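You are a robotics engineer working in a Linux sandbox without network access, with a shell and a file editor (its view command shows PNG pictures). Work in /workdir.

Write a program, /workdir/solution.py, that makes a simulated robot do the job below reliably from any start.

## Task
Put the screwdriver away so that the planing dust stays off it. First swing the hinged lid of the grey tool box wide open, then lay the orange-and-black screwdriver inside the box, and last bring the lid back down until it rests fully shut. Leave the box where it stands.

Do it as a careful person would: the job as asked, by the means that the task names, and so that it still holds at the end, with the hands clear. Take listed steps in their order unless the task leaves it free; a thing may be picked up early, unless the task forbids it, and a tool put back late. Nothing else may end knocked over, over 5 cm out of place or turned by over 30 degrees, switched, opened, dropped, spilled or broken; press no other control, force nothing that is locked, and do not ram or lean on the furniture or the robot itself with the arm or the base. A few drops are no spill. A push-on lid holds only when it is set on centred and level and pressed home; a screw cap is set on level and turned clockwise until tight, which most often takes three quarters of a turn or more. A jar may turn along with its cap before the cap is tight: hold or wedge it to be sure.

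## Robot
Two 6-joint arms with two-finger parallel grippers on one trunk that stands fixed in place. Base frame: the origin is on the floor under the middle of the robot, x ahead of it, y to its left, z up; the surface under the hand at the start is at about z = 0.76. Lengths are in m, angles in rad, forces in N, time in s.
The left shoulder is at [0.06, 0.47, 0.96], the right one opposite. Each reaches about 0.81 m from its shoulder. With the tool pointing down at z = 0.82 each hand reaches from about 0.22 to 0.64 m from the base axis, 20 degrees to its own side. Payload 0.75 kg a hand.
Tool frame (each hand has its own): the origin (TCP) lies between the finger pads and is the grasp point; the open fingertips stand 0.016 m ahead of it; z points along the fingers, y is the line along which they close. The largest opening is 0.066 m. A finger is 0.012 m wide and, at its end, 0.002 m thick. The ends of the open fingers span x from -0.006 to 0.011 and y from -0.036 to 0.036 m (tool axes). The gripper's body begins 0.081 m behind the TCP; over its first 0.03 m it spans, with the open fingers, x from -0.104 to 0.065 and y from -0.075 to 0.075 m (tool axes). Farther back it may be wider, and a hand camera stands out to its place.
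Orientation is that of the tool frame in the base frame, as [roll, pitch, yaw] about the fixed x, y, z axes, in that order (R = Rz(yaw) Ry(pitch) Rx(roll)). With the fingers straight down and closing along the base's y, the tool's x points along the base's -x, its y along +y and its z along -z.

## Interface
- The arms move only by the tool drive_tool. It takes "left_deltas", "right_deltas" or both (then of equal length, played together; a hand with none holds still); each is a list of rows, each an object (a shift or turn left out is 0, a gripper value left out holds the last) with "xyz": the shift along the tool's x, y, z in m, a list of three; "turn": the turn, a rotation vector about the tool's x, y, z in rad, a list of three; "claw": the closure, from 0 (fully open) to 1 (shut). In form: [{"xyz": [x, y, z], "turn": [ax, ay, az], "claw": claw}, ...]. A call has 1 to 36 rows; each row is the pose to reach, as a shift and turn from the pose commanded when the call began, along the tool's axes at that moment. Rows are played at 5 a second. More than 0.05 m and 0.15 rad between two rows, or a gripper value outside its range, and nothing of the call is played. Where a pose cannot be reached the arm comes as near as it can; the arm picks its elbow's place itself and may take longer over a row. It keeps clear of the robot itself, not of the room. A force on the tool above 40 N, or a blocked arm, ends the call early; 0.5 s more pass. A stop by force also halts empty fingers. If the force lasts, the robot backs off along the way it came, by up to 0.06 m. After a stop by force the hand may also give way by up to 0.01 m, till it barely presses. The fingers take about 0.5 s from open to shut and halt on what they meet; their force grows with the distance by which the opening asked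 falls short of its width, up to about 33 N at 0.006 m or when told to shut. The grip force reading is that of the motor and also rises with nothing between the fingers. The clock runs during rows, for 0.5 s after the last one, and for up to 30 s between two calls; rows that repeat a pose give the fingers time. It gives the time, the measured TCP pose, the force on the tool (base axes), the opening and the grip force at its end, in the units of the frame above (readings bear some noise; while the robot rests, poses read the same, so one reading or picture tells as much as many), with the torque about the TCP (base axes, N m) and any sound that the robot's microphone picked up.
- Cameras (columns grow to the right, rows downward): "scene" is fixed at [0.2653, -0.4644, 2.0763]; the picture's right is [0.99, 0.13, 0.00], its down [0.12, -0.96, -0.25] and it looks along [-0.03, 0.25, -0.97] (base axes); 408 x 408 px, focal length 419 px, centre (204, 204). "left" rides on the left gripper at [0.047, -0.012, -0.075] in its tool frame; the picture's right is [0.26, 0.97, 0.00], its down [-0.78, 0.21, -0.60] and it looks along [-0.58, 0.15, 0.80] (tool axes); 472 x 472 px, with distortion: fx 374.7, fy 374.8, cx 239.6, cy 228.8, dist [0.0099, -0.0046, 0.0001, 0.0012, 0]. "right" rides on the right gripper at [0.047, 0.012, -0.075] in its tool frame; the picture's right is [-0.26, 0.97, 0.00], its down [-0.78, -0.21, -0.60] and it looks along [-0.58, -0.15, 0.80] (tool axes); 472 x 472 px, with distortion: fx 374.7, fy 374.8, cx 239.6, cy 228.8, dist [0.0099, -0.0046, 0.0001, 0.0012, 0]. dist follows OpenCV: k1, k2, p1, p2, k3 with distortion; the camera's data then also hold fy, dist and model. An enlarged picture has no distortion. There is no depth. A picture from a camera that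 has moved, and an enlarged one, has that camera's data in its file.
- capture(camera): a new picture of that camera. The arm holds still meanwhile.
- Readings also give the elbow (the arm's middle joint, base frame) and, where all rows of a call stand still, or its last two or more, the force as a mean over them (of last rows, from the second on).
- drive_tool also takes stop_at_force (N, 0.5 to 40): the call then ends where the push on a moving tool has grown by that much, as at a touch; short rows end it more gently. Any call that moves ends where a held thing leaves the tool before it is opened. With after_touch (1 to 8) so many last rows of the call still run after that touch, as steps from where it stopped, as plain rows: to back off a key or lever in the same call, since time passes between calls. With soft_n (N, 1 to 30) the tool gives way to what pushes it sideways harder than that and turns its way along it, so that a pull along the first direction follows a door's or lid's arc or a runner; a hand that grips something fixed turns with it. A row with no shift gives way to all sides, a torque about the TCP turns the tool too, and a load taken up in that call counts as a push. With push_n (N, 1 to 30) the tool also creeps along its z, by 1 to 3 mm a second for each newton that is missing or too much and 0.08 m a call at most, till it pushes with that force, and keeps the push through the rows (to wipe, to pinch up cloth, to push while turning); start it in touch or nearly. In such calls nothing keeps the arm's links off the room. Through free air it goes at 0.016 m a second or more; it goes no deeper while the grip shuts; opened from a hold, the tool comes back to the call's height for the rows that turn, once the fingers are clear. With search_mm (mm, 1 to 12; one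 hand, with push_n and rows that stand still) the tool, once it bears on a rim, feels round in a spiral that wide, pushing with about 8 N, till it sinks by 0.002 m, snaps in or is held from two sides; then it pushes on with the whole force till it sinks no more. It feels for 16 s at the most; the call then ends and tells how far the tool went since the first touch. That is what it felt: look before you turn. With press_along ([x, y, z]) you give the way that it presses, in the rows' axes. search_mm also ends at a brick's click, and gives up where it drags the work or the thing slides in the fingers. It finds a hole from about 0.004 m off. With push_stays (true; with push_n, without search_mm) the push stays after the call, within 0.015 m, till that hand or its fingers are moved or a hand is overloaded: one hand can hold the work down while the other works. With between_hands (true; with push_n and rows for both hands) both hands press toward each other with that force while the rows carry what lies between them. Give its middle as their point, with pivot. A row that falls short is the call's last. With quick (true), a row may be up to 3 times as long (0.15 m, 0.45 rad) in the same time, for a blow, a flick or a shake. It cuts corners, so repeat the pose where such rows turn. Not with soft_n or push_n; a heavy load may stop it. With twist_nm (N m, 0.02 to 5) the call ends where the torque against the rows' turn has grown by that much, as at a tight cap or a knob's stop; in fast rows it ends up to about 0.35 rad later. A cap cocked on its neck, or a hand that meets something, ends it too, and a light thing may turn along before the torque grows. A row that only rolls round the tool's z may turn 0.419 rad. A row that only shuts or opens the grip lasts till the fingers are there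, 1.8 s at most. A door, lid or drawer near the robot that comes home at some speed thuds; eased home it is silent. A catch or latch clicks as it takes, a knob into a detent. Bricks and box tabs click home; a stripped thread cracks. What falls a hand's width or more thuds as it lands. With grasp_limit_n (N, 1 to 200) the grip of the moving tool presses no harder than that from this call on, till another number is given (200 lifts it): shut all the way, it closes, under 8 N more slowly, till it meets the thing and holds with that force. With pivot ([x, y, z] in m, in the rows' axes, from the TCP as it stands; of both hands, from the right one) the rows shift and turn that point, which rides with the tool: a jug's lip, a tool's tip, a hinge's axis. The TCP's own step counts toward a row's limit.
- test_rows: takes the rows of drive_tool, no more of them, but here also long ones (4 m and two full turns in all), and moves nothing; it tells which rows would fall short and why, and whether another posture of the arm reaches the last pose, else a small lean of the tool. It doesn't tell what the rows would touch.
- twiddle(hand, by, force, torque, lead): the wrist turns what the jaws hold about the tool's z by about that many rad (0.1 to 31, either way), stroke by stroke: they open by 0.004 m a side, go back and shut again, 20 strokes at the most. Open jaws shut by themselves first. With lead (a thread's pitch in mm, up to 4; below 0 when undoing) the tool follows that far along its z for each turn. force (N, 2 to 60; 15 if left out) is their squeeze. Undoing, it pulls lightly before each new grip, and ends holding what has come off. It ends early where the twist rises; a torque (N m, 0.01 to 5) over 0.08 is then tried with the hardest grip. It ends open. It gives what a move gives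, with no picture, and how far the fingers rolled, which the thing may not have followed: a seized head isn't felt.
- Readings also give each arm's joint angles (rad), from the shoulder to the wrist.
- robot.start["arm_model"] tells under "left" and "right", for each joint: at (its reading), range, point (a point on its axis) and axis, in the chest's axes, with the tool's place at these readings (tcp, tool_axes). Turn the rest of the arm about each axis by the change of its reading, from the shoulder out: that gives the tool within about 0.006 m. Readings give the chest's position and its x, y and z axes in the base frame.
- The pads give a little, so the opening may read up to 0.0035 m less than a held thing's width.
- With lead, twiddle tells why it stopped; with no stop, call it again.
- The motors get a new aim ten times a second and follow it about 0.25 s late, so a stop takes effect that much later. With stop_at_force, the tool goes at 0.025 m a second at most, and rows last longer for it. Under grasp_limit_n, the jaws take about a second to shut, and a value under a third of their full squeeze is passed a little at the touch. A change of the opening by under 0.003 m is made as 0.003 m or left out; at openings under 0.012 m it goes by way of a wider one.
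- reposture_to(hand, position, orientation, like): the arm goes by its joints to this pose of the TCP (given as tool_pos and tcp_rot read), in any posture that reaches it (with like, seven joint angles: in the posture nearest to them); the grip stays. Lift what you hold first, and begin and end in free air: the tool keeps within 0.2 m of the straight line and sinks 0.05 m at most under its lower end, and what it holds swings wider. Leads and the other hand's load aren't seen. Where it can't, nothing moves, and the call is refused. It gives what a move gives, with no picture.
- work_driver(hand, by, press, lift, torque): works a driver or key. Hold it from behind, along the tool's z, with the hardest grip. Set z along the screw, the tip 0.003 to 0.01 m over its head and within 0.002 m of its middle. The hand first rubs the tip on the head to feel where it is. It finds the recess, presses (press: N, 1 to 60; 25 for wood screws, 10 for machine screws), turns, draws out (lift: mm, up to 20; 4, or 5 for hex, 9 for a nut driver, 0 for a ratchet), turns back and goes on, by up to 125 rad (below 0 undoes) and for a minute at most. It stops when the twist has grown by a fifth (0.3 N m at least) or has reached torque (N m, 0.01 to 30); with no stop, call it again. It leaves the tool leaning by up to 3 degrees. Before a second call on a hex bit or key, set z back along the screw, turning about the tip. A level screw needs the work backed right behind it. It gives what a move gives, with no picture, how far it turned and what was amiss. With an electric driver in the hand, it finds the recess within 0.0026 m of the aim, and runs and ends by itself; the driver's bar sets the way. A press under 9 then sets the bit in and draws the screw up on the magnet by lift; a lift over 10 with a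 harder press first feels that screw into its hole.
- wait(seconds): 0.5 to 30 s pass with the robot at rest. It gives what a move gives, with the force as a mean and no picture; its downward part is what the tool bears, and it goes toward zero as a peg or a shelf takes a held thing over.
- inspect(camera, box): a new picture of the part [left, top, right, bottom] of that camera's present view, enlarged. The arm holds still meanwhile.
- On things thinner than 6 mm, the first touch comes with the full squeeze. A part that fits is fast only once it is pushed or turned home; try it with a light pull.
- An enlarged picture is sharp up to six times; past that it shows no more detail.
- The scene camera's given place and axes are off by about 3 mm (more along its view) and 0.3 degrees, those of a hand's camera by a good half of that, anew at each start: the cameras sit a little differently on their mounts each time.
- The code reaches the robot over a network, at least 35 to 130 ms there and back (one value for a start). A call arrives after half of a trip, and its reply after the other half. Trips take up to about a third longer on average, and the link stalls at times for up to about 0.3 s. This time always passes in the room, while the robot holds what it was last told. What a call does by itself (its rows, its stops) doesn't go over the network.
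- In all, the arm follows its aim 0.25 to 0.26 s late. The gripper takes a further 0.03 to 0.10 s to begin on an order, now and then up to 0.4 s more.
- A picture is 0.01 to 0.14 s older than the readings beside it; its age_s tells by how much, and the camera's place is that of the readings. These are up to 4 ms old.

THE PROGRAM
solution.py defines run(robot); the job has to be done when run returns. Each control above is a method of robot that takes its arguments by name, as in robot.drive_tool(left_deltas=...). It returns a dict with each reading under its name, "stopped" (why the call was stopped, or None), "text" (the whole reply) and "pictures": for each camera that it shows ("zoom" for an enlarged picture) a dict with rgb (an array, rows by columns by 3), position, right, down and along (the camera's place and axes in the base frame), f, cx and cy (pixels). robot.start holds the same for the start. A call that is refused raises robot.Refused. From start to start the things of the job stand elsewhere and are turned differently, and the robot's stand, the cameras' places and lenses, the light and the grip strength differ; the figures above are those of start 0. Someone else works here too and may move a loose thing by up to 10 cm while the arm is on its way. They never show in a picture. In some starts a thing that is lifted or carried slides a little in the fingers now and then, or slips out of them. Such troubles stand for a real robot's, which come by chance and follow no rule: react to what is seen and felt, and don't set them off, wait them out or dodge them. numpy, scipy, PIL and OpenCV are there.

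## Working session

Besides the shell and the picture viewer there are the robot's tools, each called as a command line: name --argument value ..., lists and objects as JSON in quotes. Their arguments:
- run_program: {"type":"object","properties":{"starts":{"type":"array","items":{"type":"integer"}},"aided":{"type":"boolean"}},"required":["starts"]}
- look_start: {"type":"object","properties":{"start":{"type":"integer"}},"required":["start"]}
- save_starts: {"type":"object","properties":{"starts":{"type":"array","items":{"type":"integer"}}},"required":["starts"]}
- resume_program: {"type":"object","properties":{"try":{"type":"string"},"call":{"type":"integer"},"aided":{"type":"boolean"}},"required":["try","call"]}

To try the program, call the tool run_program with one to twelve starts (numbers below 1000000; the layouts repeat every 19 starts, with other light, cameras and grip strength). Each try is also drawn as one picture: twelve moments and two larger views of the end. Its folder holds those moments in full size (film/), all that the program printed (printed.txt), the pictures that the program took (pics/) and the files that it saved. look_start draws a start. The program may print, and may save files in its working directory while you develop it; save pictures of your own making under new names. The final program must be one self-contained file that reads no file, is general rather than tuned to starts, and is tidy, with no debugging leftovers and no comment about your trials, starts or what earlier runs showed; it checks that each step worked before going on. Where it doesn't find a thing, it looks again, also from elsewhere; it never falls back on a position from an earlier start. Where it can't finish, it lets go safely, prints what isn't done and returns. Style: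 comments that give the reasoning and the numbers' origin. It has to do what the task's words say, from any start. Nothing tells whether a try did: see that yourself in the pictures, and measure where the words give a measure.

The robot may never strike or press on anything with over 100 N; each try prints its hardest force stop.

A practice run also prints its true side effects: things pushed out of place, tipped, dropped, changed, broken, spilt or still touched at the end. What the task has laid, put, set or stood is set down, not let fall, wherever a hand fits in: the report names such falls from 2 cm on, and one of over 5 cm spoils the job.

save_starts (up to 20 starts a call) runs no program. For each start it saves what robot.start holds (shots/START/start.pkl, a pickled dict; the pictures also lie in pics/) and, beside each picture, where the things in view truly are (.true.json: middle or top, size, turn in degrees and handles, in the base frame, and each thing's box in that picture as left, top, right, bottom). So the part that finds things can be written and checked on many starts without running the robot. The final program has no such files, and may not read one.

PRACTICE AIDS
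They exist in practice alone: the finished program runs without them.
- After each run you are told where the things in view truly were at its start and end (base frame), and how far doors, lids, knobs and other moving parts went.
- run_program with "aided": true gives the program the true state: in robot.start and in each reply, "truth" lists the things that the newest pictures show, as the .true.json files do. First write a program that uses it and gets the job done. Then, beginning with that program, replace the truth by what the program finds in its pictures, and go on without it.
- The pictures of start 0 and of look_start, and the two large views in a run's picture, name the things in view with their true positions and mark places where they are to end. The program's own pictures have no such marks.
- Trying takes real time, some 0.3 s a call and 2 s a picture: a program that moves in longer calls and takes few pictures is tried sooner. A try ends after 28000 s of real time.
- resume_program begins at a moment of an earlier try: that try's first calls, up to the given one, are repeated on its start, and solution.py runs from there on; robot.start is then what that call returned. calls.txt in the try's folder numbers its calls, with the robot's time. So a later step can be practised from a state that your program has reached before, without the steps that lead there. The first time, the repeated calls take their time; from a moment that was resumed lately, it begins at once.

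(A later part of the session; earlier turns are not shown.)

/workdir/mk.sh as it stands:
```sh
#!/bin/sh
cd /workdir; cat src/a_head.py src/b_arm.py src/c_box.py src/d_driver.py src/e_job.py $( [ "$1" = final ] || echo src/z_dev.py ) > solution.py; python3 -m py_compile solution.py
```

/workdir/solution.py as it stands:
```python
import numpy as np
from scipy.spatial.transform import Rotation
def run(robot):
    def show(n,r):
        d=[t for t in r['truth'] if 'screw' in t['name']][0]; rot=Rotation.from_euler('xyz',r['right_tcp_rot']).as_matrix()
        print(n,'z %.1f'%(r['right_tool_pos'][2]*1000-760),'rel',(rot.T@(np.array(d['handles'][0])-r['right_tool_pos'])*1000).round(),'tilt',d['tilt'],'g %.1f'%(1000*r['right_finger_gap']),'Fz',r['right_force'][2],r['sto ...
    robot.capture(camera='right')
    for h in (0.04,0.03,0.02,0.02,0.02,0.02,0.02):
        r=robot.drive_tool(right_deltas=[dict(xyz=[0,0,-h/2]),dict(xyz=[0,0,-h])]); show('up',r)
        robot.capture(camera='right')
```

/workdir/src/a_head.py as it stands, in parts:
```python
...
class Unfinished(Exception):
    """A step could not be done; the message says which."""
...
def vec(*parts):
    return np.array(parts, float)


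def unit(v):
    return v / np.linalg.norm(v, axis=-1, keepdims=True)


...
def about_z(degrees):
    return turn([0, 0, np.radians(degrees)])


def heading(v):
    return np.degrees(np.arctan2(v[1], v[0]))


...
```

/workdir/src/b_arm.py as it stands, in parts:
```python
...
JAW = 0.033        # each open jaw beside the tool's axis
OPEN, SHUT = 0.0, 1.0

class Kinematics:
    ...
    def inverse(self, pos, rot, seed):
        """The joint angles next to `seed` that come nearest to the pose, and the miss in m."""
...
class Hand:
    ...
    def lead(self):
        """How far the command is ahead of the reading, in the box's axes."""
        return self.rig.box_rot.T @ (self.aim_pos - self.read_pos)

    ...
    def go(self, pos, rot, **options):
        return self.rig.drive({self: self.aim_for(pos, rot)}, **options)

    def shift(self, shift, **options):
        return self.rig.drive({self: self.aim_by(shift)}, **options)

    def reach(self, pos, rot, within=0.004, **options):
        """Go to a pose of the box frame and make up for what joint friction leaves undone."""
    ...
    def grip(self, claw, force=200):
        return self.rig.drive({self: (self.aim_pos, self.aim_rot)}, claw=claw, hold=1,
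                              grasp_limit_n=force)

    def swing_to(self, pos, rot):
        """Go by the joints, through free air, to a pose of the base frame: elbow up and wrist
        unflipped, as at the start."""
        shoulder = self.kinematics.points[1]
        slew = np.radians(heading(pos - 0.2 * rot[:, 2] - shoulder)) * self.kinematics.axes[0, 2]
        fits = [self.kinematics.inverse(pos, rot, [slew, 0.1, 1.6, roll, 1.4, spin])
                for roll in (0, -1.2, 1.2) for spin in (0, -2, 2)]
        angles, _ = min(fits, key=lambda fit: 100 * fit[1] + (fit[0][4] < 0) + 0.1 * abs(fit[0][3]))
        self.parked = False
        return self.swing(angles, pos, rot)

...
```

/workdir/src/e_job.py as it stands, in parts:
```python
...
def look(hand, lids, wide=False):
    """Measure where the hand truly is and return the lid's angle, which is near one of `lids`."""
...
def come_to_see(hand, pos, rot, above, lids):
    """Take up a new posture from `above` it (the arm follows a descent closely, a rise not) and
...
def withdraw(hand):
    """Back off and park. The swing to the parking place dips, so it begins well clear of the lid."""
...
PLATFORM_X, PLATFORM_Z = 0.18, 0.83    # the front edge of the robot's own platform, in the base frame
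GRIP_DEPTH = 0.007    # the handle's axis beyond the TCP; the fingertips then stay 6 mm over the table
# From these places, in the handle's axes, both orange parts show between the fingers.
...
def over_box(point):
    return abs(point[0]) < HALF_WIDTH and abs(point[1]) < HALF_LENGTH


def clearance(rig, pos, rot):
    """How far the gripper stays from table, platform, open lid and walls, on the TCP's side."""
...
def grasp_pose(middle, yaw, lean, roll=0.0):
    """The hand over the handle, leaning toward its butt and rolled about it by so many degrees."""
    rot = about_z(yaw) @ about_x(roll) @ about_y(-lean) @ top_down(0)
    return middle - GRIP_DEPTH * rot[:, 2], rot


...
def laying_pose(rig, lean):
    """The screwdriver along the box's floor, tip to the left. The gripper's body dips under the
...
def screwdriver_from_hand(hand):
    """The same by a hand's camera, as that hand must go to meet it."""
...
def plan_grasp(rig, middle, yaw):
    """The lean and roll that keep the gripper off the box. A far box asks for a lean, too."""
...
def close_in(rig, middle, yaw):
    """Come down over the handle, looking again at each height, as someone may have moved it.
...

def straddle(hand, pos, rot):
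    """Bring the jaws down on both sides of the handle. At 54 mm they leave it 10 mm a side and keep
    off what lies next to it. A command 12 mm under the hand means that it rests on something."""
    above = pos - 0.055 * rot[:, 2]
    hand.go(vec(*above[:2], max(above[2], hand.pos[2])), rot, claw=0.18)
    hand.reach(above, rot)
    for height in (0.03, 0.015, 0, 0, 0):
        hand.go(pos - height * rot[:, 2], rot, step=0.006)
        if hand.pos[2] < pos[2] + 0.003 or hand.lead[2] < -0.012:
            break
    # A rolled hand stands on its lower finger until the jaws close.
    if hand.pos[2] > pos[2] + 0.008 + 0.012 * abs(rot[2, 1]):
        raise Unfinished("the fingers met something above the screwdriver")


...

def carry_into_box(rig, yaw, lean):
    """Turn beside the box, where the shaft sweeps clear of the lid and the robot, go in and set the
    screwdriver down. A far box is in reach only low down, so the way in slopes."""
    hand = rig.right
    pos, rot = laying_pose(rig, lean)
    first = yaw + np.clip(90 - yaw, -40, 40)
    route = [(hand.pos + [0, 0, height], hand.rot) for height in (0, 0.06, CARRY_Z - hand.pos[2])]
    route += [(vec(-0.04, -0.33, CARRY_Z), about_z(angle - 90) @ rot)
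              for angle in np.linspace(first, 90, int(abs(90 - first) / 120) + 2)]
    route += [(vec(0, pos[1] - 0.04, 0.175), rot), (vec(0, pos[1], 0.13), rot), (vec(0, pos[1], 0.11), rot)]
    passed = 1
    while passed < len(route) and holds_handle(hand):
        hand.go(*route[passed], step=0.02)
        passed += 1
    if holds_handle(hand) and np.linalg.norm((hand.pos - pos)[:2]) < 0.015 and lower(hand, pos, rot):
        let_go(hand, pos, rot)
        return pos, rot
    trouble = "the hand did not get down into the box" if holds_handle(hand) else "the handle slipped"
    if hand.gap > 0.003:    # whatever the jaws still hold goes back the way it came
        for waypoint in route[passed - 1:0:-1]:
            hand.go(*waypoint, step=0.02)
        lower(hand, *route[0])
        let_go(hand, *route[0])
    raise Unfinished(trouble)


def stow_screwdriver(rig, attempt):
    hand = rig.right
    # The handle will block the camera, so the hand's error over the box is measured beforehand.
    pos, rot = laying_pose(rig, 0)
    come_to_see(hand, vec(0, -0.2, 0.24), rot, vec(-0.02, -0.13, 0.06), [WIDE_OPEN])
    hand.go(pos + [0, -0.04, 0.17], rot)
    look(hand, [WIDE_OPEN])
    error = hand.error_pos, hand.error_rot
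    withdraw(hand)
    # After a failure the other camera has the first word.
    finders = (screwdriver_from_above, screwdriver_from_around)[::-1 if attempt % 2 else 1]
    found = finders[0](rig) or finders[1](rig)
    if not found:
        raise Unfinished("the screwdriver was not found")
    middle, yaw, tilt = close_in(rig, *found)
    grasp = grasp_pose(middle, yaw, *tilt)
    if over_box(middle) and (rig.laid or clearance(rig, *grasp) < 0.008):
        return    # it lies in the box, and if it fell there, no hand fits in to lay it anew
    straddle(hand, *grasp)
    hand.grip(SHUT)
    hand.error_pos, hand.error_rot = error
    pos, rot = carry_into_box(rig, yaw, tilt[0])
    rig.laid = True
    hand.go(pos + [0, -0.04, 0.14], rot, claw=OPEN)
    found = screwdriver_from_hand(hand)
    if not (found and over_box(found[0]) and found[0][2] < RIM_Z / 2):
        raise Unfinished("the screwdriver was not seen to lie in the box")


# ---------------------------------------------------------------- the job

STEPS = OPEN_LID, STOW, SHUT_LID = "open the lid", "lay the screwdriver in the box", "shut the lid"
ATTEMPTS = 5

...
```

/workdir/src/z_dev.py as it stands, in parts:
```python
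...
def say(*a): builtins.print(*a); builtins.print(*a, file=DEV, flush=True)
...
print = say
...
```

View /workdir/view/a.png

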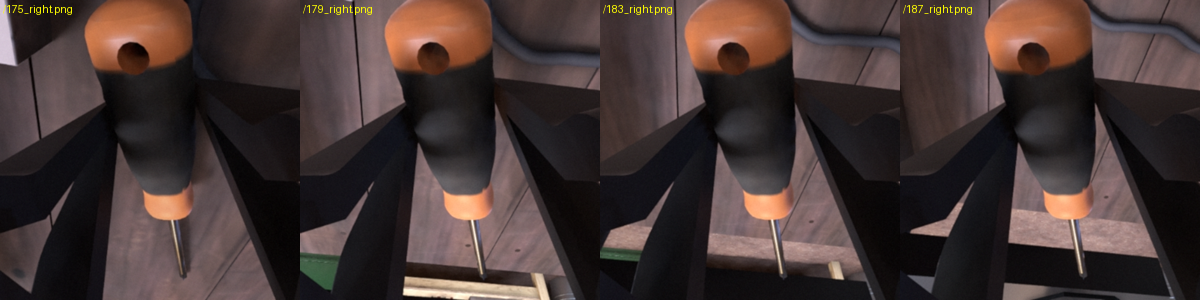

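```bash
cd /workdir; python3 - <<'E'
p='src/e_job.py'; s=open(p).read()
def rep(a,b,cnt=1):
    global s
    assert s.count(a)==cnt,(a,s.count(a))
    s=s.replace(a,b)
rep('''GRIP_DEPTH = 0.007    # the handle's axis beyond the TCP; the fingertips then stay 6 mm over the table''',
    '''GRIP_DEPTH = 0.005    # the handle's axis beyond the TCP when the fingertips are 4 mm over the table''')
a=s.index('def straddle'); b=s.index('def carry_into_box')
s=s[:a]+'''def touch_down(hand, way, steps):
    """Go on by `way` at a time until the hand no longer follows or its command is 10 mm under it."""
    for _ in range(steps):
        before = hand.pos
        if hand.lead[2] < -0.01 or not hand.shift(way, step=0.003) or (hand.pos - before) @ way < way @ way / 2:
            break


def move_jaws(hand, claw):
    """Fingertips that press on a surface jam as they move, so the command's lead is taken back."""
    for _ in range(3):
        hand.shift([0, 0, 0.003 + max(-hand.lead[2], 0)], step=0.005)
        if hand.grip(claw):
            break


def straddle(hand, pos, rot):
    """Bring the jaws down on both sides of the handle until they touch the table, for the deepest
    hold. At 54 mm they leave it 10 mm a side and keep off what lies next to it."""
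    above = pos - 0.055 * rot[:, 2]
    hand.go(vec(*above[:2], max(above[2], hand.pos[2])), rot, claw=NARROW)
    hand.reach(above, rot)
    stance = 0.012 * abs(rot[2, 1])    # a rolled hand comes to stand on its lower finger
    for height in (0.03, 0.015, 0.002):
        if hand.lead[2] > -0.01:
            hand.go(pos - (height + stance) * rot[:, 2], rot, step=0.006)
    touch_down(hand, 0.003 * rot[:, 2], 6)
    if hand.pos[2] > pos[2] + 0.01 + stance:
        raise Unfinished("the fingers met something above the screwdriver")


def holds_handle(hand):
    return 0.018 < hand.gap < 0.042    # it is 24 to 34 mm thick


def lower(hand, pos, rot):
    """Lower the screwdriver until it bears on what is under it. True if that is near the pose; a
    handle that has slid in the jaws bears up to 2 cm early."""
    for height in (0.06, 0.03, 0.012):
        if hand.pos[2] > pos[2] + height and hand.lead[2] > -0.01:
            hand.go(pos + [0, 0, height], rot, step=0.012)
    touch_down(hand, -0.004 * UP, 10)
    return hand.pos[2] < pos[2] + 0.028


def let_go(hand, pos, rot):
    move_jaws(hand, NARROW)
    hand.go(pos + [0, 0, 0.11], rot, step=0.015)


'''+s[b:]
a=s.index('def stow_screwdriver'); b=s.index('# ---------------------------------------------------------------- the job')
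s=s[:a]+'''def look_into_box(hand, pos, rot):
    """From behind the laying pose the camera sees most of the floor, and the rim around it."""
    hand.go(pos + rot @ vec(0.05, 0, -0.17), rot, claw=OPEN)
    look(hand, [WIDE_OPEN])
    found = screwdriver_from_hand(hand)
    return found if found and over_box(found[0]) and found[0][2] < RIM_Z / 2 else None


def stow_screwdriver(rig, attempt):
    hand = rig.right
    # The handle will block the camera, so the hand's error over the box is measured beforehand.
    pos, rot = laying_pose(rig, 0)
    come_to_see(hand, vec(0, -0.2, 0.24), rot, vec(-0.02, -0.13, 0.06), [WIDE_OPEN])
    found = look_into_box(hand, pos, rot)
    error = hand.error_pos, hand.error_rot
    withdraw(hand)
    # After a failure the other camera has the first word.
    finders = (screwdriver_from_above, screwdriver_from_around)[::-1 if attempt % 2 else 1]
    found = found or finders[0](rig) or finders[1](rig)
    if not found:
        raise Unfinished("the screwdriver was not found")
    # One that has fallen into the box is picked up and laid anew, if a hand fits in there.
    if over_box(found[0]) and (rig.laid or clearance(rig, *grasp_pose(*found, *plan_grasp(rig, *found))) < 0):
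        return
    middle, yaw, tilt = close_in(rig, *found)
    straddle(hand, *grasp_pose(middle, yaw, *tilt))
    move_jaws(hand, SHUT)
    hand.error_pos, hand.error_rot = error
    pos, rot = carry_into_box(rig, yaw, tilt[0])
    rig.laid = True
    if not look_into_box(hand, pos, rot):
        raise Unfinished("the screwdriver was not seen to lie in the box")


'''+s[b:]
rep('ATTEMPTS = 5','ATTEMPTS = 6')
open(p,'w').write(s)
p='src/b_arm.py'; s=open(p).read()
rep('OPEN, SHUT = 0.0, 1.0','OPEN, NARROW, SHUT = 0.0, 0.18, 1.0')
rep('''        unflipped, as at the start."""
        shoulder = self.kinematics.points[1]
        slew = np.radians(heading(pos - 0.2 * rot[:, 2] - shoulder)) * self.kinematics.axes[0, 2]
        fits = [self.kinematics.inverse(pos, rot, [slew, 0.1, 1.6, roll, 1.4, spin])
                for roll in (0, -1.2, 1.2) for spin in (0, -2, 2)]
        angles, _ = min(fits, key=lambda fit: 100 * fit[1] + (fit[0][4] < 0) + 0.1 * abs(fit[0][3]))
''','''        unflipped, as at the start. A pose out of reach is drawn in toward the shoulder."""
        outward = unit((pos - 0.2 * rot[:, 2] - self.kinematics.points[1]) * [1, 1, 0])
        slew = np.radians(heading(outward)) * self.kinematics.axes[0, 2]
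        for pos in pos - outward * np.linspace(0, 0.12, 4)[:, None]:
            fits = [self.kinematics.inverse(pos, rot, [slew, 0.1, 1.6, roll, 1.4, spin])
                    for roll in (0, -1.2, 1.2) for spin in (0, -2, 2)]
            angles, miss = min(fits, key=lambda fit: 100 * fit[1] + (fit[0][4] < 0) + 0.1 * abs(fit[0][3]))
            if miss < 0.001:
                break
''')
open(p,'w').write(s)
E
grep -n "wrist_yaw" src/e_job.py
```

```text
517:def wrist_yaw(rig, middle, yaw, near=None):
563:    yaw = wrist_yaw(rig, middle, yaw)
577:            if not found or abs(wrist_yaw(rig, *found, yaw) - yaw) > 100:
579:            moved, middle, yaw = np.linalg.norm(found[0] - middle), found[0], wrist_yaw(rig, *found, yaw)
```

```bash
cd /workdir && python3 - <<'E'
p='src/e_job.py'; s=open(p).read()
def rep(a,b,cnt=1):
    global s
    assert s.count(a)==cnt,(a,s.count(a))
    s=s.replace(a,b)
rep('''    # One that has fallen into the box is picked up and laid anew, if a hand fits in there.
    if over_box(found[0]) and (rig.laid or clearance(rig, *grasp_pose(*found, *plan_grasp(rig, *found))) < 0):
        return
''','''    # One that has fallen into the box is picked up and laid anew, while there are attempts to spare.
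    if over_box(found[0]) and (rig.laid or attempt >= ATTEMPTS - 2):
        if not rig.laid:
            print("The screwdriver fell into the box and could not be picked up again.")
        return
''')
rep('''def stow_screwdriver(rig, attempt):''','''def stow_screwdriver(rig, attempt):''')
open(p,'w').write(s)
open('src/z_drop.py','w').write('''
# dev only: let go once on purpose, to exercise the recovery
_holds = holds_handle; DROP = {}
def holds_handle(hand):
    if 'rng' not in DROP:
        DROP['rng'] = np.random.default_rng(int(hand.rig.robot.start['pictures']['scene']['rgb'].sum())); DROP['inside'] = DROP['rng'].random() < 0.5
    g = DROP['rng']
    if 'done' not in DROP and _holds(hand) and abs(heading(-hand.rot[:, 0]) - 90) < 12 and hand.pos[2] > 0.15 and np.linalg.norm(hand.pos[:2] - ([0, -0.13] if DROP['inside'] else [-0.04, -0.33])) < 0.04:
        DROP['done'] = 1
        if DROP['inside']: hand.go(vec(g.uniform(-0.05, 0.02), -0.13, 0.16), hand.rot)
        else:
            rot = about_z(g.choice([-1, 1]) * g.uniform(90, 100)) @ hand.rot
            hand.go(vec(-0.02, -0.33, 0.22), rot); hand.go(vec(-0.02, -0.255, 0.2), rot); hand.go(vec(-0.02, -0.255, 0.08), rot)
        say('DEV DROP', DROP['inside']); hand.grip(OPEN); hand.grip(SHUT)
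    return _holds(hand)
''')
E
./mk.sh; cat src/z_drop.py >> solution.py; python3 -m py_compile solution.py
```

```text
(no output)
```

run_program --starts '[133,134,137,138,139,142,144,147,148,150]' --aided true

```text
start 133: the program ran to its end; ended at 392 s after 259 calls; force stops 0; side effects: none; picture: runs/060_start133/film.png
truly, at the start (base frame, m): tool box lid middle [0.334, 0.026, 0.927], turned to -0.0 degrees (shut 0.0, open 105.0); cross screwdriver middle [0.409, -0.5, 0.775], turned -123.0 degrees; tool box middle [0.335, 0.026, 0.821], turned -100.0 degrees
truly, at the end (base frame, m): tool box lid middle [0.333, 0.031, 0.927], turned to -0.0 degrees (shut 0.0, open 105.0); cross screwdriver middle [0.338, -0.012, 0.779], turned 78.0 degrees; tool box middle [0.334, 0.031, 0.822], turned -99.0 degrees
truly, parts that move: tool box lid turns from 0 (shut) to 105 (open) degrees: -0 at the start, -0 to 105 on the way, -0 at the end
DEV DROP False
Trying to lay the screwdriver in the box: the handle slipped.
The screwdriver lies in the tool box and the lid is shut.

start 134: the program ran to its end; ended at 585 s after 429 calls; force stops 0; side effects: tool box was pushed out of place; screwdriver was dropped, not set down; cross screwdriver was let fall 7 cm into its place; picture: runs/060_start134/film.png
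truly, at the start (base frame, m): tool box lid middle [0.332, 0.064, 0.927], turned to -0.0 degrees (shut 0.0, open 105.0); cross screwdriver middle [0.373, -0.444, 0.775], turned -98.0 degrees; tool box middle [0.333, 0.064, 0.821], turned -81.0 degrees
truly, at the end (base frame, m): tool box lid middle [0.568, 0.246, 0.977], turned to 105.0 degrees (shut 0.0, open 105.0); cross screwdriver middle [0.283, -0.141, 0.772], turned -170.0 degrees; tool box middle [0.393, 0.246, 0.821], turned -90.0 degrees
truly, parts that move: tool box lid turns from 0 (shut) to 105 (open) degrees: -0 at the start, -0 to 105 on the way, 105 at the end
DEV DROP False
Trying to lay the screwdriver in the box: the handle slipped.
Trying to lay the screwdriver in the box: the fingers met something above the screwdriver.
Trying to lay the screwdriver in the box: the hand did not get down into the box.
Trying to lay the screwdriver in the box: the hand did not get down into the box.
Trying to lay the screwdriver in the box: the hand did not get down into the box.
Trying to lay the screwdriver in the box: the hand did not get down into the box.
Not done: lay the screwdriver in the box; shut the lid.

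start 137: the program ran to its end; ended at 493 s after 327 calls; force stops 0; side effects: none; picture: runs/060_start137/film.png
truly, at the start (base frame, m): tool box lid middle [0.354, 0.154, 0.927], turned to -0.0 degrees (shut 0.0, open 105.0); cross screwdriver middle [0.409, -0.226, 0.775], turned -93.0 degrees; tool box middle [0.355, 0.154, 0.821], turned -84.0 degrees
truly, at the end (base frame, m): tool box lid middle [0.364, 0.164, 0.927], turned to -0.0 degrees (shut 0.0, open 105.0); cross screwdriver middle [0.375, 0.136, 0.779], turned 98.0 degrees; tool box middle [0.365, 0.164, 0.822], turned -83.0 degrees
truly, parts that move: tool box lid turns from 0 (shut) to 105 (open) degrees: -0 at the start, -0 to 105 on the way, -0 at the end
DEV DROP False
Trying to lay the screwdriver in the box: the handle slipped.
Trying to lay the screwdriver in the box: the hand did not get down into the box.
Trying to lay the screwdriver in the box: the handle slipped.
The screwdriver lies in the tool box and the lid is shut.

start 138: the program ran to its end; ended at 449 s after 334 calls; force stops 0; side effects: screwdriver was dropped, not set down; cross screwdriver was let fall 5 cm into its place; picture: runs/060_start138/film.png
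truly, at the start (base frame, m): tool box lid middle [0.369, 0.016, 0.927], turned to -0.0 degrees (shut 0.0, open 105.0); cross screwdriver middle [0.372, -0.476, 0.775], turned 117.0 degrees; tool box middle [0.37, 0.016, 0.821], turned -91.0 degrees
truly, at the end (base frame, m): tool box lid middle [0.545, 0.015, 0.977], turned to 105.0 degrees (shut 0.0, open 105.0); cross screwdriver middle [0.275, -0.234, 0.775], turned 178.0 degrees; tool box middle [0.37, 0.02, 0.822], turned -92.0 degrees
truly, parts that move: tool box lid turns from 0 (shut) to 105 (open) degrees: -0 at the start, -0 to 105 on the way, 105 at the end
DEV DROP False
Trying to lay the screwdriver in the box: the handle slipped.
Trying to lay the screwdriver in the box: the fingers met something above the screwdriver.
Trying to lay the screwdriver in the box: the fingers met something above the screwdriver.
Trying to lay the screwdriver in the box: the fingers met something above the screwdriver.
Trying to lay the screwdriver in the box: the fingers met something above the screwdriver.
Trying to lay the screwdriver in the box: the fingers met something above the screwdriver.
Not done: lay the screwdriver in the box; shut the lid.

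start 139: the program ran to its end; ended at 390 s after 278 calls; force stops 0; side effects: none; picture: runs/060_start139/film.png
truly, at the start (base frame, m): tool box lid middle [0.402, -0.038, 0.927], turned to -0.0 degrees (shut 0.0, open 105.0); cross screwdriver middle [0.331, -0.413, 0.775], turned -62.0 degrees; tool box middle [0.403, -0.038, 0.821], turned -91.0 degrees
truly, at the end (base frame, m): tool box lid middle [0.406, -0.032, 0.927], turned to -0.0 degrees (shut 0.0, open 105.0); cross screwdriver middle [0.406, -0.072, 0.779], turned 88.0 degrees; tool box middle [0.407, -0.032, 0.822], turned -92.0 degrees
truly, parts that move: tool box lid turns from 0 (shut) to 105 (open) degrees: -0 at the start, -0 to 105 on the way, -0 at the end
DEV DROP False
Trying to lay the screwdriver in the box: the handle slipped.
The screwdriver lies in the tool box and the lid is shut.

start 142: the program ran to its end; ended at 408 s after 270 calls; force stops 0; side effects: none; picture: runs/060_start142/film.png
truly, at the start (base frame, m): tool box lid middle [0.391, 0.014, 0.927], turned to -0.0 degrees (shut 0.0, open 105.0); cross screwdriver middle [0.313, -0.398, 0.775], turned -99.0 degrees; tool box middle [0.392, 0.014, 0.821], turned -100.0 degrees
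truly, at the end (base frame, m): tool box lid middle [0.395, 0.025, 0.927], turned to -0.0 degrees (shut 0.0, open 105.0); cross screwdriver middle [0.403, -0.013, 0.779], turned 73.0 degrees; tool box middle [0.396, 0.025, 0.822], turned -100.0 degrees
truly, parts that move: tool box lid turns from 0 (shut) to 105 (open) degrees: -0 at the start, -0 to 105 on the way, -0 at the end
DEV DROP False
Trying to lay the screwdriver in the box: the handle slipped.
The screwdriver lies in the tool box and the lid is shut.

start 144: the program ran to its end; ended at 443 s after 326 calls; force stops 0; side effects: screwdriver was dropped, not set down; cross screwdriver was let fall 6 cm into its place; picture: runs/060_start144/film.png
truly, at the start (base frame, m): tool box lid middle [0.39, 0.001, 0.927], turned to -0.0 degrees (shut 0.0, open 105.0); cross screwdriver middle [0.367, -0.338, 0.775], turned 148.0 degrees; tool box middle [0.391, 0.001, 0.821], turned -86.0 degrees
truly, at the end (base frame, m): tool box lid middle [0.385, -0.015, 0.927], turned to -0.0 degrees (shut 0.0, open 105.0); cross screwdriver middle [0.436, -0.219, 0.768], turned 10.0 degrees; tool box middle [0.386, -0.015, 0.822], turned -84.0 degrees
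truly, parts that move: tool box lid turns from 0 (shut) to 105 (open) degrees: -0 at the start, -0 to 105 on the way, -0 at the end
DEV DROP False
Trying to lay the screwdriver in the box: the handle slipped.
Trying to lay the screwdriver in the box: the screwdriver is not where it was seen.
Trying to lay the screwdriver in the box: the screwdriver is not where it was seen.
Trying to lay the screwdriver in the box: the screwdriver is not where it was seen.
The screwdriver fell into the box and could not be picked up again.
The screwdriver lies in the tool box and the lid is shut.

start 147: the program ran to its end; ended at 400 s after 265 calls; force stops 0; side effects: none; picture: runs/060_start147/film.png
truly, at the start (base frame, m): tool box lid middle [0.365, 0.0, 0.927], turned to -0.0 degrees (shut 0.0, open 105.0); cross screwdriver middle [0.409, -0.368, 0.775], turned 81.0 degrees; tool box middle [0.366, 0.0, 0.821], turned -81.0 degrees
truly, at the end (base frame, m): tool box lid middle [0.369, 0.006, 0.927], turned to -0.0 degrees (shut 0.0, open 105.0); cross screwdriver middle [0.367, -0.036, 0.772], turned 99.0 degrees; tool box middle [0.37, 0.006, 0.822], turned -80.0 degrees
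truly, parts that move: tool box lid turns from 0 (shut) to 105 (open) degrees: -0 at the start, -0 to 105 on the way, -0 at the end
DEV DROP True
Trying to lay the screwdriver in the box: the handle slipped.
The screwdriver lies in the tool box and the lid is shut.

start 148: the program ran to its end; ended at 355 s after 272 calls; force stops 0; side effects: none; picture: runs/060_start148/film.png
truly, at the start (base frame, m): tool box lid middle [0.322, 0.171, 0.927], turned to -0.0 degrees (shut 0.0, open 105.0); cross screwdriver middle [0.326, -0.216, 0.775], turned -1.0 degrees; tool box middle [0.323, 0.171, 0.821], turned -86.0 degrees
truly, at the end (base frame, m): tool box lid middle [0.497, 0.201, 0.977], turned to 105.0 degrees (shut 0.0, open 105.0); cross screwdriver middle [0.326, 0.128, 0.779], turned 93.0 degrees; tool box middle [0.323, 0.185, 0.822], turned -85.0 degrees
truly, parts that move: tool box lid turns from 0 (shut) to 105 (open) degrees: -0 at the start, -0 to 105 on the way, 105 at the end
DEV DROP False
Trying to lay the screwdriver in the box: the handle slipped.
Trying to shut the lid: it found no way there; nothing moved.
Trying to shut the lid: it found no way there; nothing moved.
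Trying to shut the lid: it found no way there; nothing moved.
Trying to shut the lid: it found no way there; nothing moved.
Trying to shut the lid: it found no way there; nothing moved.
Trying to shut the lid: it found no way there; nothing moved.
Not done: shut the lid.

start 150: the program ran to its end; ended at 381 s after 263 calls; force stops 0; side effects: none; picture: runs/060_start150/film.png
truly, at the start (base frame, m): tool box lid middle [0.424, -0.012, 0.927], turned to -0.0 degrees (shut 0.0, open 105.0); cross screwdriver middle [0.477, -0.363, 0.768], turned -157.0 degrees; tool box middle [0.425, -0.012, 0.821], turned -92.0 degrees
truly, at the end (base frame, m): tool box lid middle [0.421, -0.005, 0.927], turned to -0.0 degrees (shut 0.0, open 105.0); tool box middle [0.422, -0.005, 0.822], turned -91.0 degrees
truly, parts that move: tool box lid turns from 0 (shut) to 105 (open) degrees: -0 at the start, -0 to 105 on the way, -0 at the end
DEV DROP False
Trying to lay the screwdriver in the box: the handle slipped.
The screwdriver lies in the tool box and the lid is shut.
```

```bash
cd /workdir; cat > seg.sh <<'E'
#!/bin/sh
# seg.sh run pattern nth before after
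n=$(grep -n "$2" runs/$1/dev.txt | sed -n "$3p" | cut -d: -f1); sed -n "$((n-$4)),$((n+$5))p" runs/$1/dev.txt | grep -v " sight" | sed -e 's/\[ */[/g; s/  */ /g; s/ lid 105.0//; s/| box //; s/screwdriver/sd/g; s/carry_into_box/cib/; s/ (the readings are from.*//; s/approached as far as the arm can//; s/array//' | cut -c1-${6:-150}
E
chmod +x seg.sh; ./seg.sh 060_start134 "fingers met" 1 24 0; echo; ./seg.sh 060_start134 "did not get down" 1 40 0; echo;  ./seg.sh 060_start148 "no way there" 1 6 6
```

```text
178 close_in r [52 -290 222] p60 lag [-28 -11 6] F [14 8 0] g65.9 [0.326, 0.07] -81 t0 sd [-37 -235 16] y-162 t101
 !! 178 right hand out of reach, : row 2 (row 2: joint 6 at its end (1 is at the shoulder); short by 0.008 m and 0.035 rad)
 .. 179 sd_from_hand (([-40.4, -209.6, 26. ]), -172)
180 close_in r [34 -282 201] p59 lag [-49 12 -65] F [14 7 0] g65.9 [0.326, 0.07] -81 t0 sd [-37 -235 16] y-162 t101
 !! 180 right hand out of reach, : row 2 (row 2: joint 6 at its end (1 is at the shoulder); short by 0.029 m and 0.035 rad)
 .. 181 sd_from_hand (([-39.3, -214.5, 25.9]), -173)
182 close_in r [21 -274 179] p58 lag [-56 23 -98] F [14 8 -1] g65.9 [0.326, 0.07] -81 t0 sd [-37 -235 16] y-162 t101
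 !! 182 right hand out of reach, : row 2 (row 2: joint 6 at its end (1 is at the shoulder); short by 0.027 m and 0.035 rad)
 .. 183 sd_from_hand (([-38.8, -218.4, 24.2]), -173)
184 straddle r [-63 -245 180] p52 lag [0 0 -1] F [11 9 -3] g54.0 [0.326, 0.07] -81 t0 sd [-37 -235 16] y-162 t101
185 straddle r [-64 -244 156] p51 lag [2 -2 -84] F [2 -2 8] g54.0 [0.326, 0.07] -81 t0 sd [-37 -235 16] y-162 t101
 !! 185 right hand out of reach, : row 2 (row 2: joint 6 at its end (1 is at the shoulder); short by 0.02 m and 0.0 rad)
186 straddle r [-64 -242 144] p52 lag [8 6 -88] F [-1 -3 6] g54.0 [0.326, 0.07] -81 t0 sd [-37 -235 16] y-162 t101
 !! 186 right hand out of reach, : row 3 (row 3: joint 6 at its end (1 is at the shoulder); short by 0.007 m and 0.017 rad)
187 straddle r [-64 -240 134] p53 lag [13 12 -89] F [-4 -8 3] g54.0 [0.326, 0.07] -81 t0 sd [-37 -235 16] y-162 t101
 !! 187 right hand out of reach, : row 3 (row 3: joint 6 at its end (1 is at the shoulder); short by 0.009 m and 0.017 rad)
188 straddle r [-64 -237 123] p53 lag [18 16 -89] F [-6 -10 3] g54.0 [0.326, 0.07] -81 t0 sd [-37 -235 16] y-162 t101
 !! 188 right hand out of reach, : row 3 (row 3: joint 6 at its end (1 is at the shoulder); short by 0.006 m and 0.017 rad)
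189 touch_down r [-62 -235 121] p53 lag [0 0 0] F [-6 -10 4] g54.0 [0.326, 0.07] -81 t0
190 touch_down r [-61 -234 118] p53 lag [0 0 0] F [-8 -11 6] g53.3 [0.326, 0.071] -81 t0
191 touch_down r [-59 -233 116] p53 lag [-1 0 0] F [-7 -11 7] g53.3 [0.327, 0.072] -81 t0
192 touch_down r [-58 -232 113] p54 lag [-1 0 0] F [-7 -10 7] g53.3 [0.327, 0.073] -81 t0
193 touch_down r [-57 -231 111] p54 lag [-1 1 0] F [-7 -11 7] g53.3 [0.327, 0.074] -81 t0
194 touch_down r [-56 -229 109] p54 lag [-1 1 0] F [-7 -13 7] g53.3 [0.327, 0.075] -81 t0
Trying to lay the sd in the box: the fingers met something above the sd.

213 close_in r [-9 -260 143] p56 lag [-6 1 -5] F [2 1 7] g65.9 [0.327, 0.076] -81 t0 sd [-38 -240 16] y-162 t101
 .. 214 sd_from_hand (([-39.4, -230.6, 19.8]), -173)
215 close_in r [-31 -252 88] p56 lag [-7 0 -15] F [-2 -4 4] g65.9 [0.327, 0.076] -81 t0 sd [-38 -240 16] y-162 t101
 !! 215 right hand out of reach, : row 3 (row 3: joint 6 at its end (1 is at the shoulder); short by 0.013 m and 0.017 rad)
 .. 216 sd_from_hand (([-36.9, -240.5, 19.5]), -174)
217 straddle r [-62 -263 78] p58 lag [-1 1 10] F [9 9 -4] g54.0 [0.327, 0.076] -81 t0 sd [-38 -240 16] y-162 t101
218 straddle r [-62 -262 78] p58 lag [0 1 2] F [9 8 -4] g54.0 [0.327, 0.076] -81 t0 sd [-38 -240 16] y-162 t101
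 !! 218 right hand out of reach, : row 1 (row 1: joint 6 at its end (1 is at the shoulder); short by 0.007 m and 0.035 rad)
219 straddle r [-61 -260 79] p57 lag [6 7 -27] F [-2 -5 3] g54.0 [0.327, 0.076] -81 t0 sd [-38 -240 16] y-162 t101
 !! 219 right hand out of reach, : row 2 (row 2: joint 6 at its end (1 is at the shoulder); short by 0.006 m and 0.017 rad)
220 straddle r [-59 -257 72] p57 lag [11 9 -32] F [-4 -8 6] g54.0 [0.327, 0.076] -81 t0 sd [-38 -240 16] y-162 t101
 !! 220 right hand out of reach, : row 3 (row 3: joint 6 at its end (1 is at the shoulder); short by 0.006 m and 0.017 rad)
221 straddle r [-37 -241 37] p55 lag [-4 -5 -8] F [-10 -13 19] g54.0 [0.33, 0.08] -81 t0 sd [-38 -238 16] y-159 t101
222 touch_down r [-34 -239 37] p54 lag [-5 -6 -11] F [-12 -12 23] g54.0 [0.331, 0.081] -81 t0
223 move_jaws r [-39 -243 34] p56 lag [-1 -1 6] F [1 2 -4] g54.0 [0.331, 0.082] -81 t0 sd [-39 -237 16] y-158 t101
224 move_jaws r [-39 -243 34] p57 lag [-1 -1 6] F [3 -1 0] g29.4 [0.331, 0.082] -81 t0 sd [-38 -230 18] y-163 t98
225 cib r [-32 -254 53] p58 lag [1 1 50] F [8 4 -9] g29.4 [0.331, 0.082] -81 t0 sd [-40 -232 34] y-163 t99
 !! 225 right hand out of reach, : row 2 (row 2: the arm can't take that pose from this posture; short by 0.019 m and 0.0 rad)
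226 cib r [-31 -253 56] p57 lag [2 1 164] F [9 5 -10] g29.4 [0.331, 0.082] -81 t0 sd [-39 -232 37] y-163 t99
 !! 226 right hand out of reach, : row 1 (row 1: the arm can't take that pose from this posture; short by 0.015 m and 0.0 rad)
227 cib r [-31 -252 58] p57 lag [3 -78 162] F [10 8 -10] g29.4 [0.331, 0.082] -81 t0 sd [-39 -231 39] y-163 t98
 !! 227 right hand out of reach, : row 1 (row 1: the arm can't take that pose from this posture; short by 0.017 m and 0.087 rad)
228 cib r [-31 -253 58] p57 lag [3 -77 162] F [10 7 -10] g29.4 [0.331, 0.082] -81 t0 sd [-39 -232 39] y-164 t98
 !! 228 right hand out of reach, : row 1 (row 1: the arm can't take that pose from this posture; short by 0.011 m and 0.105 rad)
229 cib r [-31 -253 58] p57 lag [12 123 117] F [9 7 -10] g29.4 [0.331, 0.082] -81 t0 sd [-39 -232 39] y-164 t98
 !! 229 right hand out of reach, : row 1 (row 1: the arm can't take that pose from this posture; short by 0.01 m and 0.105 rad)
230 cib r [-32 -253 58] p57 lag [7 162 72] F [9 4 -9] g29.4 [0.331, 0.082] -81 t0 sd [-40 -232 39] y-164 t98
 !! 230 right hand out of reach, : row 1 (row 1: the arm can't take that pose from this posture; short by 0.012 m and 0.105 rad)
231 cib r [-32 -254 58] p57 lag [7 163 52] F [6 0 -7] g29.4 [0.331, 0.082] -81 t0 sd [-40 -233 39] y-165 t98
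 !! 231 right hand out of reach, : row 1 (row 1: the arm can't take that pose from this posture; short by 0.01 m and 0.105 rad)
232 cib r [-7 -92 119] p88 lag [7 -1 -9] F [-19 -25 -2] g31.7 [0.403, 0.244] -90 t4 sd [-17 -79 99] y112 t107
233 cib r [-3 -90 130] p88 lag [11 -5 -9] F [-17 -19 -2] g31.9 [0.406, 0.246] -90 t8 sd [-12 -76 110] y108 t105
234 cib r [10 -137 160] p89 lag [1 -4 6] F [12 18 -2] g29.0 [0.393, 0.246] -90 t0 lid 104.3 sd [2 -126 139] y93 t111
235 cib r [-38 -330 226] p87 lag [-2 -4 0] F [12 10 -1] g29.0 [0.393, 0.246] -90 t0 sd [-46 -321 205] y96 t111
236 cib r [-43 -333 226] p88 lag [1 -1 -6] F [-1 -2 -3] g29.0 [0.393, 0.246] -90 t0 sd [-52 -325 206] y152 t111
237 cib r [-28 -252 215] p58 lag [0 -2 -2] F [11 11 -2] g29.0 [0.393, 0.246] -90 t0 sd [-32 -235 196] y-165 t96
238 cib r [-27 -248 111] p55 lag [-1 -7 -16] F [1 1 5] g29.0 [0.393, 0.246] -90 t0 sd [-35 -227 92] y-162 t93
239 move_jaws r [-33 -253 112] p57 lag [3 -1 2] F [1 3 -13] g29.0 [0.393, 0.246] -90 t0
240 move_jaws r [-33 -253 114] p57 lag [3 -1 1] F [3 5 -6] g54.0 [0.393, 0.246] -90 t0
241 let_go r [-30 -254 145] p57 lag [4 1 3] F [2 0 -11] g54.0 [0.393, 0.246] -90 t0 sd [-34 -223 16] y-178 t101
Trying to lay the sd in the box: the hand did not get down into the box.

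 .. 215 sd_from_hand (([-6.5, -104.8, 9. ]), 87)
216 withdraw r [0 -174 294] p73 lag [2 0 12] F [-12 -17 -10] g65.7 [0.323, 0.185] -85 t0
217 withdraw r [4 -328 290] p74 lag [-1 -3 16] F [13 12 5] g65.7 [0.323, 0.185] -85 t0
218 swing r [-268 -860 395] p89 lag [209 564 -93] F [5 -10 7] g65.7 [0.323, 0.185] -85 t0
 .. 219 box_in_photo 28/0.40 61/0.73 (([0.3274, 0.187 ]), np.float64(6.0), 103)
== shut_lid call 219 t 293 box [0.323, 0.185] -85.0
 !! refused reposture_to it found no way there; nothing moved
220 swing l [-118 379 315] p52 lag [-24 142 85] F [3 10 2] g66.0 [0.323, 0.185] -85 t0
 !! refused reposture_to it found no way there; nothing moved
221 swing l [-127 309 300] p33 lag [1 66 18] F [4 10 0] g66.0 [0.323, 0.185] -85 t0
 !! refused reposture_to it found no way there; nothing moved
Trying to shut the lid: it found no way there; nothing moved.
222 withdraw l [-129 354 300] p33 lag [0 2 2] F [-1 -10 -4] g66.0 [0.323, 0.185] -85 t0
```

```bash
cd /workdir && ./seg.sh 060_start138 "fingers met" 1 17 0 130; echo; ./seg.sh 060_start144 "not where it was" 1 14 0 130; echo; ./seg.sh 060_start137 "did not get down" 1 30 0 130 | grep -v "touch_down\|straddle"; for s in 133 139 142 147 148 150; do grep -A0 "plan_grasp\|from_above" runs/060_start$s/dev.txt | tail -2 | tr '\n' ' ' | sed 's/array//; s/  */ /g'; echo; done; grep " sd \[" runs/060_start150/dev.txt | tail -1 | cut -c1-170
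```

```text
 .. 183 sd_from_hand (([-28.4, -255.5, 12.1]), -180)
184 straddle r [-47 -281 111] p62 lag [0 2 12] F [12 7 -4] g54.0 [0.37, 0.02] -92 t0 sd [-31 -254 15] y178 t0
185 straddle r [-47 -277 97] p60 lag [0 0 -21] F [2 3 11] g54.0 [0.37, 0.02] -92 t0 sd [-31 -254 15] y178 t0
 !! 185 right hand out of reach, : row 2 (row 2: joint 6 at its end (1 is at the shoulder); short by 0.023 m and 0.035 rad)
186 straddle r [-47 -277 91] p60 lag [7 6 -44] F [-4 3 10] g54.0 [0.37, 0.02] -92 t0 sd [-31 -254 15] y178 t0
 !! 186 right hand out of reach, : row 2 (row 2: joint 6 at its end (1 is at the shoulder); short by 0.007 m and 0.017 rad)
187 straddle r [-47 -277 85] p61 lag [12 11 -52] F [-5 1 13] g54.0 [0.37, 0.02] -92 t0 sd [-31 -254 15] y178 t0
 !! 187 right hand out of reach, : row 2 (row 2: joint 6 at its end (1 is at the shoulder); short by 0.007 m and 0.017 rad)
188 straddle r [-49 -276 78] p62 lag [17 15 -56] F [-10 -2 11] g54.0 [0.37, 0.02] -92 t0 sd [-31 -254 15] y178 t0
 !! 188 right hand out of reach, : row 2 (row 2: joint 6 at its end (1 is at the shoulder); short by 0.006 m and 0.017 rad)
189 touch_down r [-48 -275 77] p62 lag [0 0 -1] F [-12 -3 12] g54.0 [0.37, 0.02] -92 t0
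190 touch_down r [-47 -274 75] p62 lag [0 0 -2] F [-11 -3 12] g54.0 [0.37, 0.02] -92 t0
191 touch_down r [-45 -272 72] p62 lag [0 0 -2] F [-10 -6 7] g54.0 [0.37, 0.02] -92 t0
192 touch_down r [-45 -271 70] p62 lag [0 -1 -2] F [-10 -4 10] g54.0 [0.37, 0.02] -92 t0
193 touch_down r [-43 -270 67] p62 lag [-1 0 -2] F [-11 -3 12] g54.0 [0.37, 0.02] -92 t0
194 touch_down r [-43 -269 66] p62 lag [0 0 -4] F [-10 -2 12] g54.0 [0.37, 0.02] -92 t0
 !! 194 right hand out of reach, : row 2 (row 2: joint 6 at its end (1 is at the shoulder); short by 0.003 m and 0.017 rad)
Trying to lay the sd in the box: the fingers met something above the sd.

175 withdraw r [5 -142 271] p89 lag [0 0 14] F [-9 -9 -7] g66.0 [0.385, 0.003] -86 t0 sd [-24 -212 15] y7 t173
176 withdraw r [7 -329 272] p89 lag [-2 -1 13] F [16 5 4] g66.0 [0.385, 0.003] -86 t0 sd [-24 -212 15] y7 t173
177 swing r [-288 -683 395] p89 lag [263 373 -111] F [4 -11 8] g66.0 [0.385, 0.003] -86 t0
178 swing r [-159 -586 395] p89 lag [-124 -101 5] F [7 -4 5] g66.0 [0.385, 0.003] -86 t0
179 sd_from_around r [-159 -586 395] p89 lag [-2 3 5] F [6 -4 4] g66.0 [0.385, 0.003] -86 t0 sd [-24 -212 15] y7 t173
 .. 180 sd_from_hand (([-6.8, -201. , 45. ]), 1)
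 .. 180 plan_grasp (0, -33)
181 swing r [-7 -199 284] p57 lag [-127 -393 116] F [-14 -18 -8] g66.0 [0.385, 0.003] -86 t0
182 close_in r [-108 -94 218] p56 lag [-1 4 5] F [-10 -21 -4] g66.0 [0.385, 0.003] -86 t0 sd [-24 -212 15] y7 t173
 .. 183 sd_from_hand None
184 close_in r [-61 -135 142] p57 lag [3 0 4] F [3 6 5] g66.0 [0.385, 0.003] -86 t0 sd [-24 -212 15] y7 t173
 .. 185 sd_from_hand None
186 close_in r [-29 -162 101] p58 lag [4 -6 -2] F [-1 7 8] g65.7 [0.385, 0.001] -86 t0 sd [-24 -214 15] y8 t173
 .. 187 sd_from_hand None
Trying to lay the sd in the box: the sd is not where it was seen.

156 move_jaws r [-21 -280 28] p70 lag [2 9 3] F [-8 -12 7] g54.5 [0.363, 0.165] -84 t0 sd [-19 -280 17] y-169 t43
157 move_jaws r [-23 -277 28] p70 lag [4 6 3] F [-12 -10 3] g32.8 [0.363, 0.165] -84 t0 sd [-19 -274 18] y-165 t39
158 cib r [-31 -272 72] p72 lag [6 9 22] F [-2 -1 -10] g32.8 [0.363, 0.165] -84 t0 sd [-23 -277 58] y-165 t38
159 cib r [-23 -265 219] p71 lag [0 5 23] F [-1 0 -10] g32.5 [0.363, 0.165] -84 t0 sd [-14 -268 206] y-168 t41
160 cib r [-39 -327 229] p77 lag [-1 2 14] F [10 9 -2] g32.5 [0.363, 0.165] -84 t0 sd [-31 -334 215] y151 t24
161 cib r [-41 -332 221] p76 lag [0 4 13] F [14 11 2] g32.5 [0.363, 0.165] -84 t0 sd [-35 -341 208] y99 t23
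162 cib r [-2 -129 180] p75 lag [1 9 8] F [-16 -23 -6] g32.5 [0.363, 0.165] -84 t0 sd [3 -137 166] y98 t25
163 cib r [-2 -83 131] p75 lag [3 6 7] F [-10 -17 -2] g32.5 [0.363, 0.165] -84 t0 sd [3 -90 116] y98 t25
164 cib r [-1 -84 110] p76 lag [4 5 7] F [-8 -14 1] g32.5 [0.363, 0.165] -84 t0 sd [4 -92 95] y99 t24
165 lower r [-3 -89 60] p77 lag [6 9 30] F [19 30 -4] g32.5 [0.363, 0.165] -84 t0 sd [1 -98 45] y98 t23
166 lower r [0 -87 50] p75 lag [6 11 32] F [17 28 -5] g32.5 [0.363, 0.165] -84 t0 sd [5 -95 35] y98 t24
167 lower r [3 -83 51] p74 lag [3 8 16] F [9 11 0] g32.5 [0.363, 0.165] -84 t0 sd [8 -91 36] y98 t25
169 cib r [3 -82 111] p74 lag [1 5 11] F [-12 -19 -2] g32.5 [0.363, 0.165] -84 t0 sd [7 -90 96] y99 t25
170 cib r [-1 -86 123] p75 lag [2 6 18] F [-8 -11 -2] g32.5 [0.363, 0.165] -84 t0 sd [4 -93 108] y99 t24
171 cib r [-1 -124 165] p76 lag [3 5 28] F [20 29 2] g32.5 [0.363, 0.165] -84 t0 sd [4 -132 151] y98 t23
172 cib r [-35 -328 235] p74 lag [-2 2 13] F [12 11 1] g32.5 [0.363, 0.165] -84 t0 sd [-29 -335 222] y99 t25
173 cib r [-45 -334 230] p73 lag [2 6 3] F [-13 -10 -6] g32.5 [0.363, 0.165] -84 t0 sd [-38 -341 216] y149 t26
174 cib r [-30 -271 219] p72 lag [3 8 4] F [-11 -12 -3] g32.5 [0.363, 0.165] -84 t0 sd [-21 -274 206] y-169 t41
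175 cib r [-25 -265 95] p71 lag [0 4 0] F [3 2 5] g32.5 [0.363, 0.165] -84 t0 sd [-17 -269 82] y-169 t43
176 lower r [-30 -269 88] p71 lag [2 4 3] F [5 3 2] g32.5 [0.363, 0.165] -84 t0 sd [-21 -274 75] y-169 t43
177 lower r [-29 -269 65] p72 lag [2 4 -1] F [3 2 6] g32.5 [0.363, 0.165] -84 t0 sd [-20 -274 51] y-169 t42
178 lower r [-29 -270 44] p71 lag [2 4 -2] F [5 3 5] g32.5 [0.363, 0.165] -84 t0 sd [-19 -275 31] y-170 t43
183 move_jaws r [-28 -269 30] p71 lag [2 4 3] F [-3 -2 0] g32.5 [0.363, 0.165] -84 t0
184 move_jaws r [-29 -268 31] p71 lag [3 3 2] F [1 2 2] g53.9 [0.363, 0.165] -84 t0
185 let_go r [-31 -275 121] p72 lag [5 8 22] F [-1 -1 -8] g54.5 [0.363, 0.165] -84 t0 sd [-19 -275 17] y-168 t43
Trying to lay the sd in the box: the hand did not get down into the box.
-- .. 160 plan_grasp (-9, 27) 
-- .. 177 plan_grasp (-6, 24) 
-- .. 172 plan_grasp (0, 30) 
-- .. 168 plan_grasp (0, -33) 
-- .. 188 plan_grasp (-9, -24) 
-- .. 161 plan_grasp (-15, 30) 
192 look_into_box r [   6 -139  200] p89 lag [ 0 -1 22] F [17 16  2] g66.0 | box [0.42, -0.007] -92 t0 lid 105.0 sd [  0 -77  19] y84 t173
```

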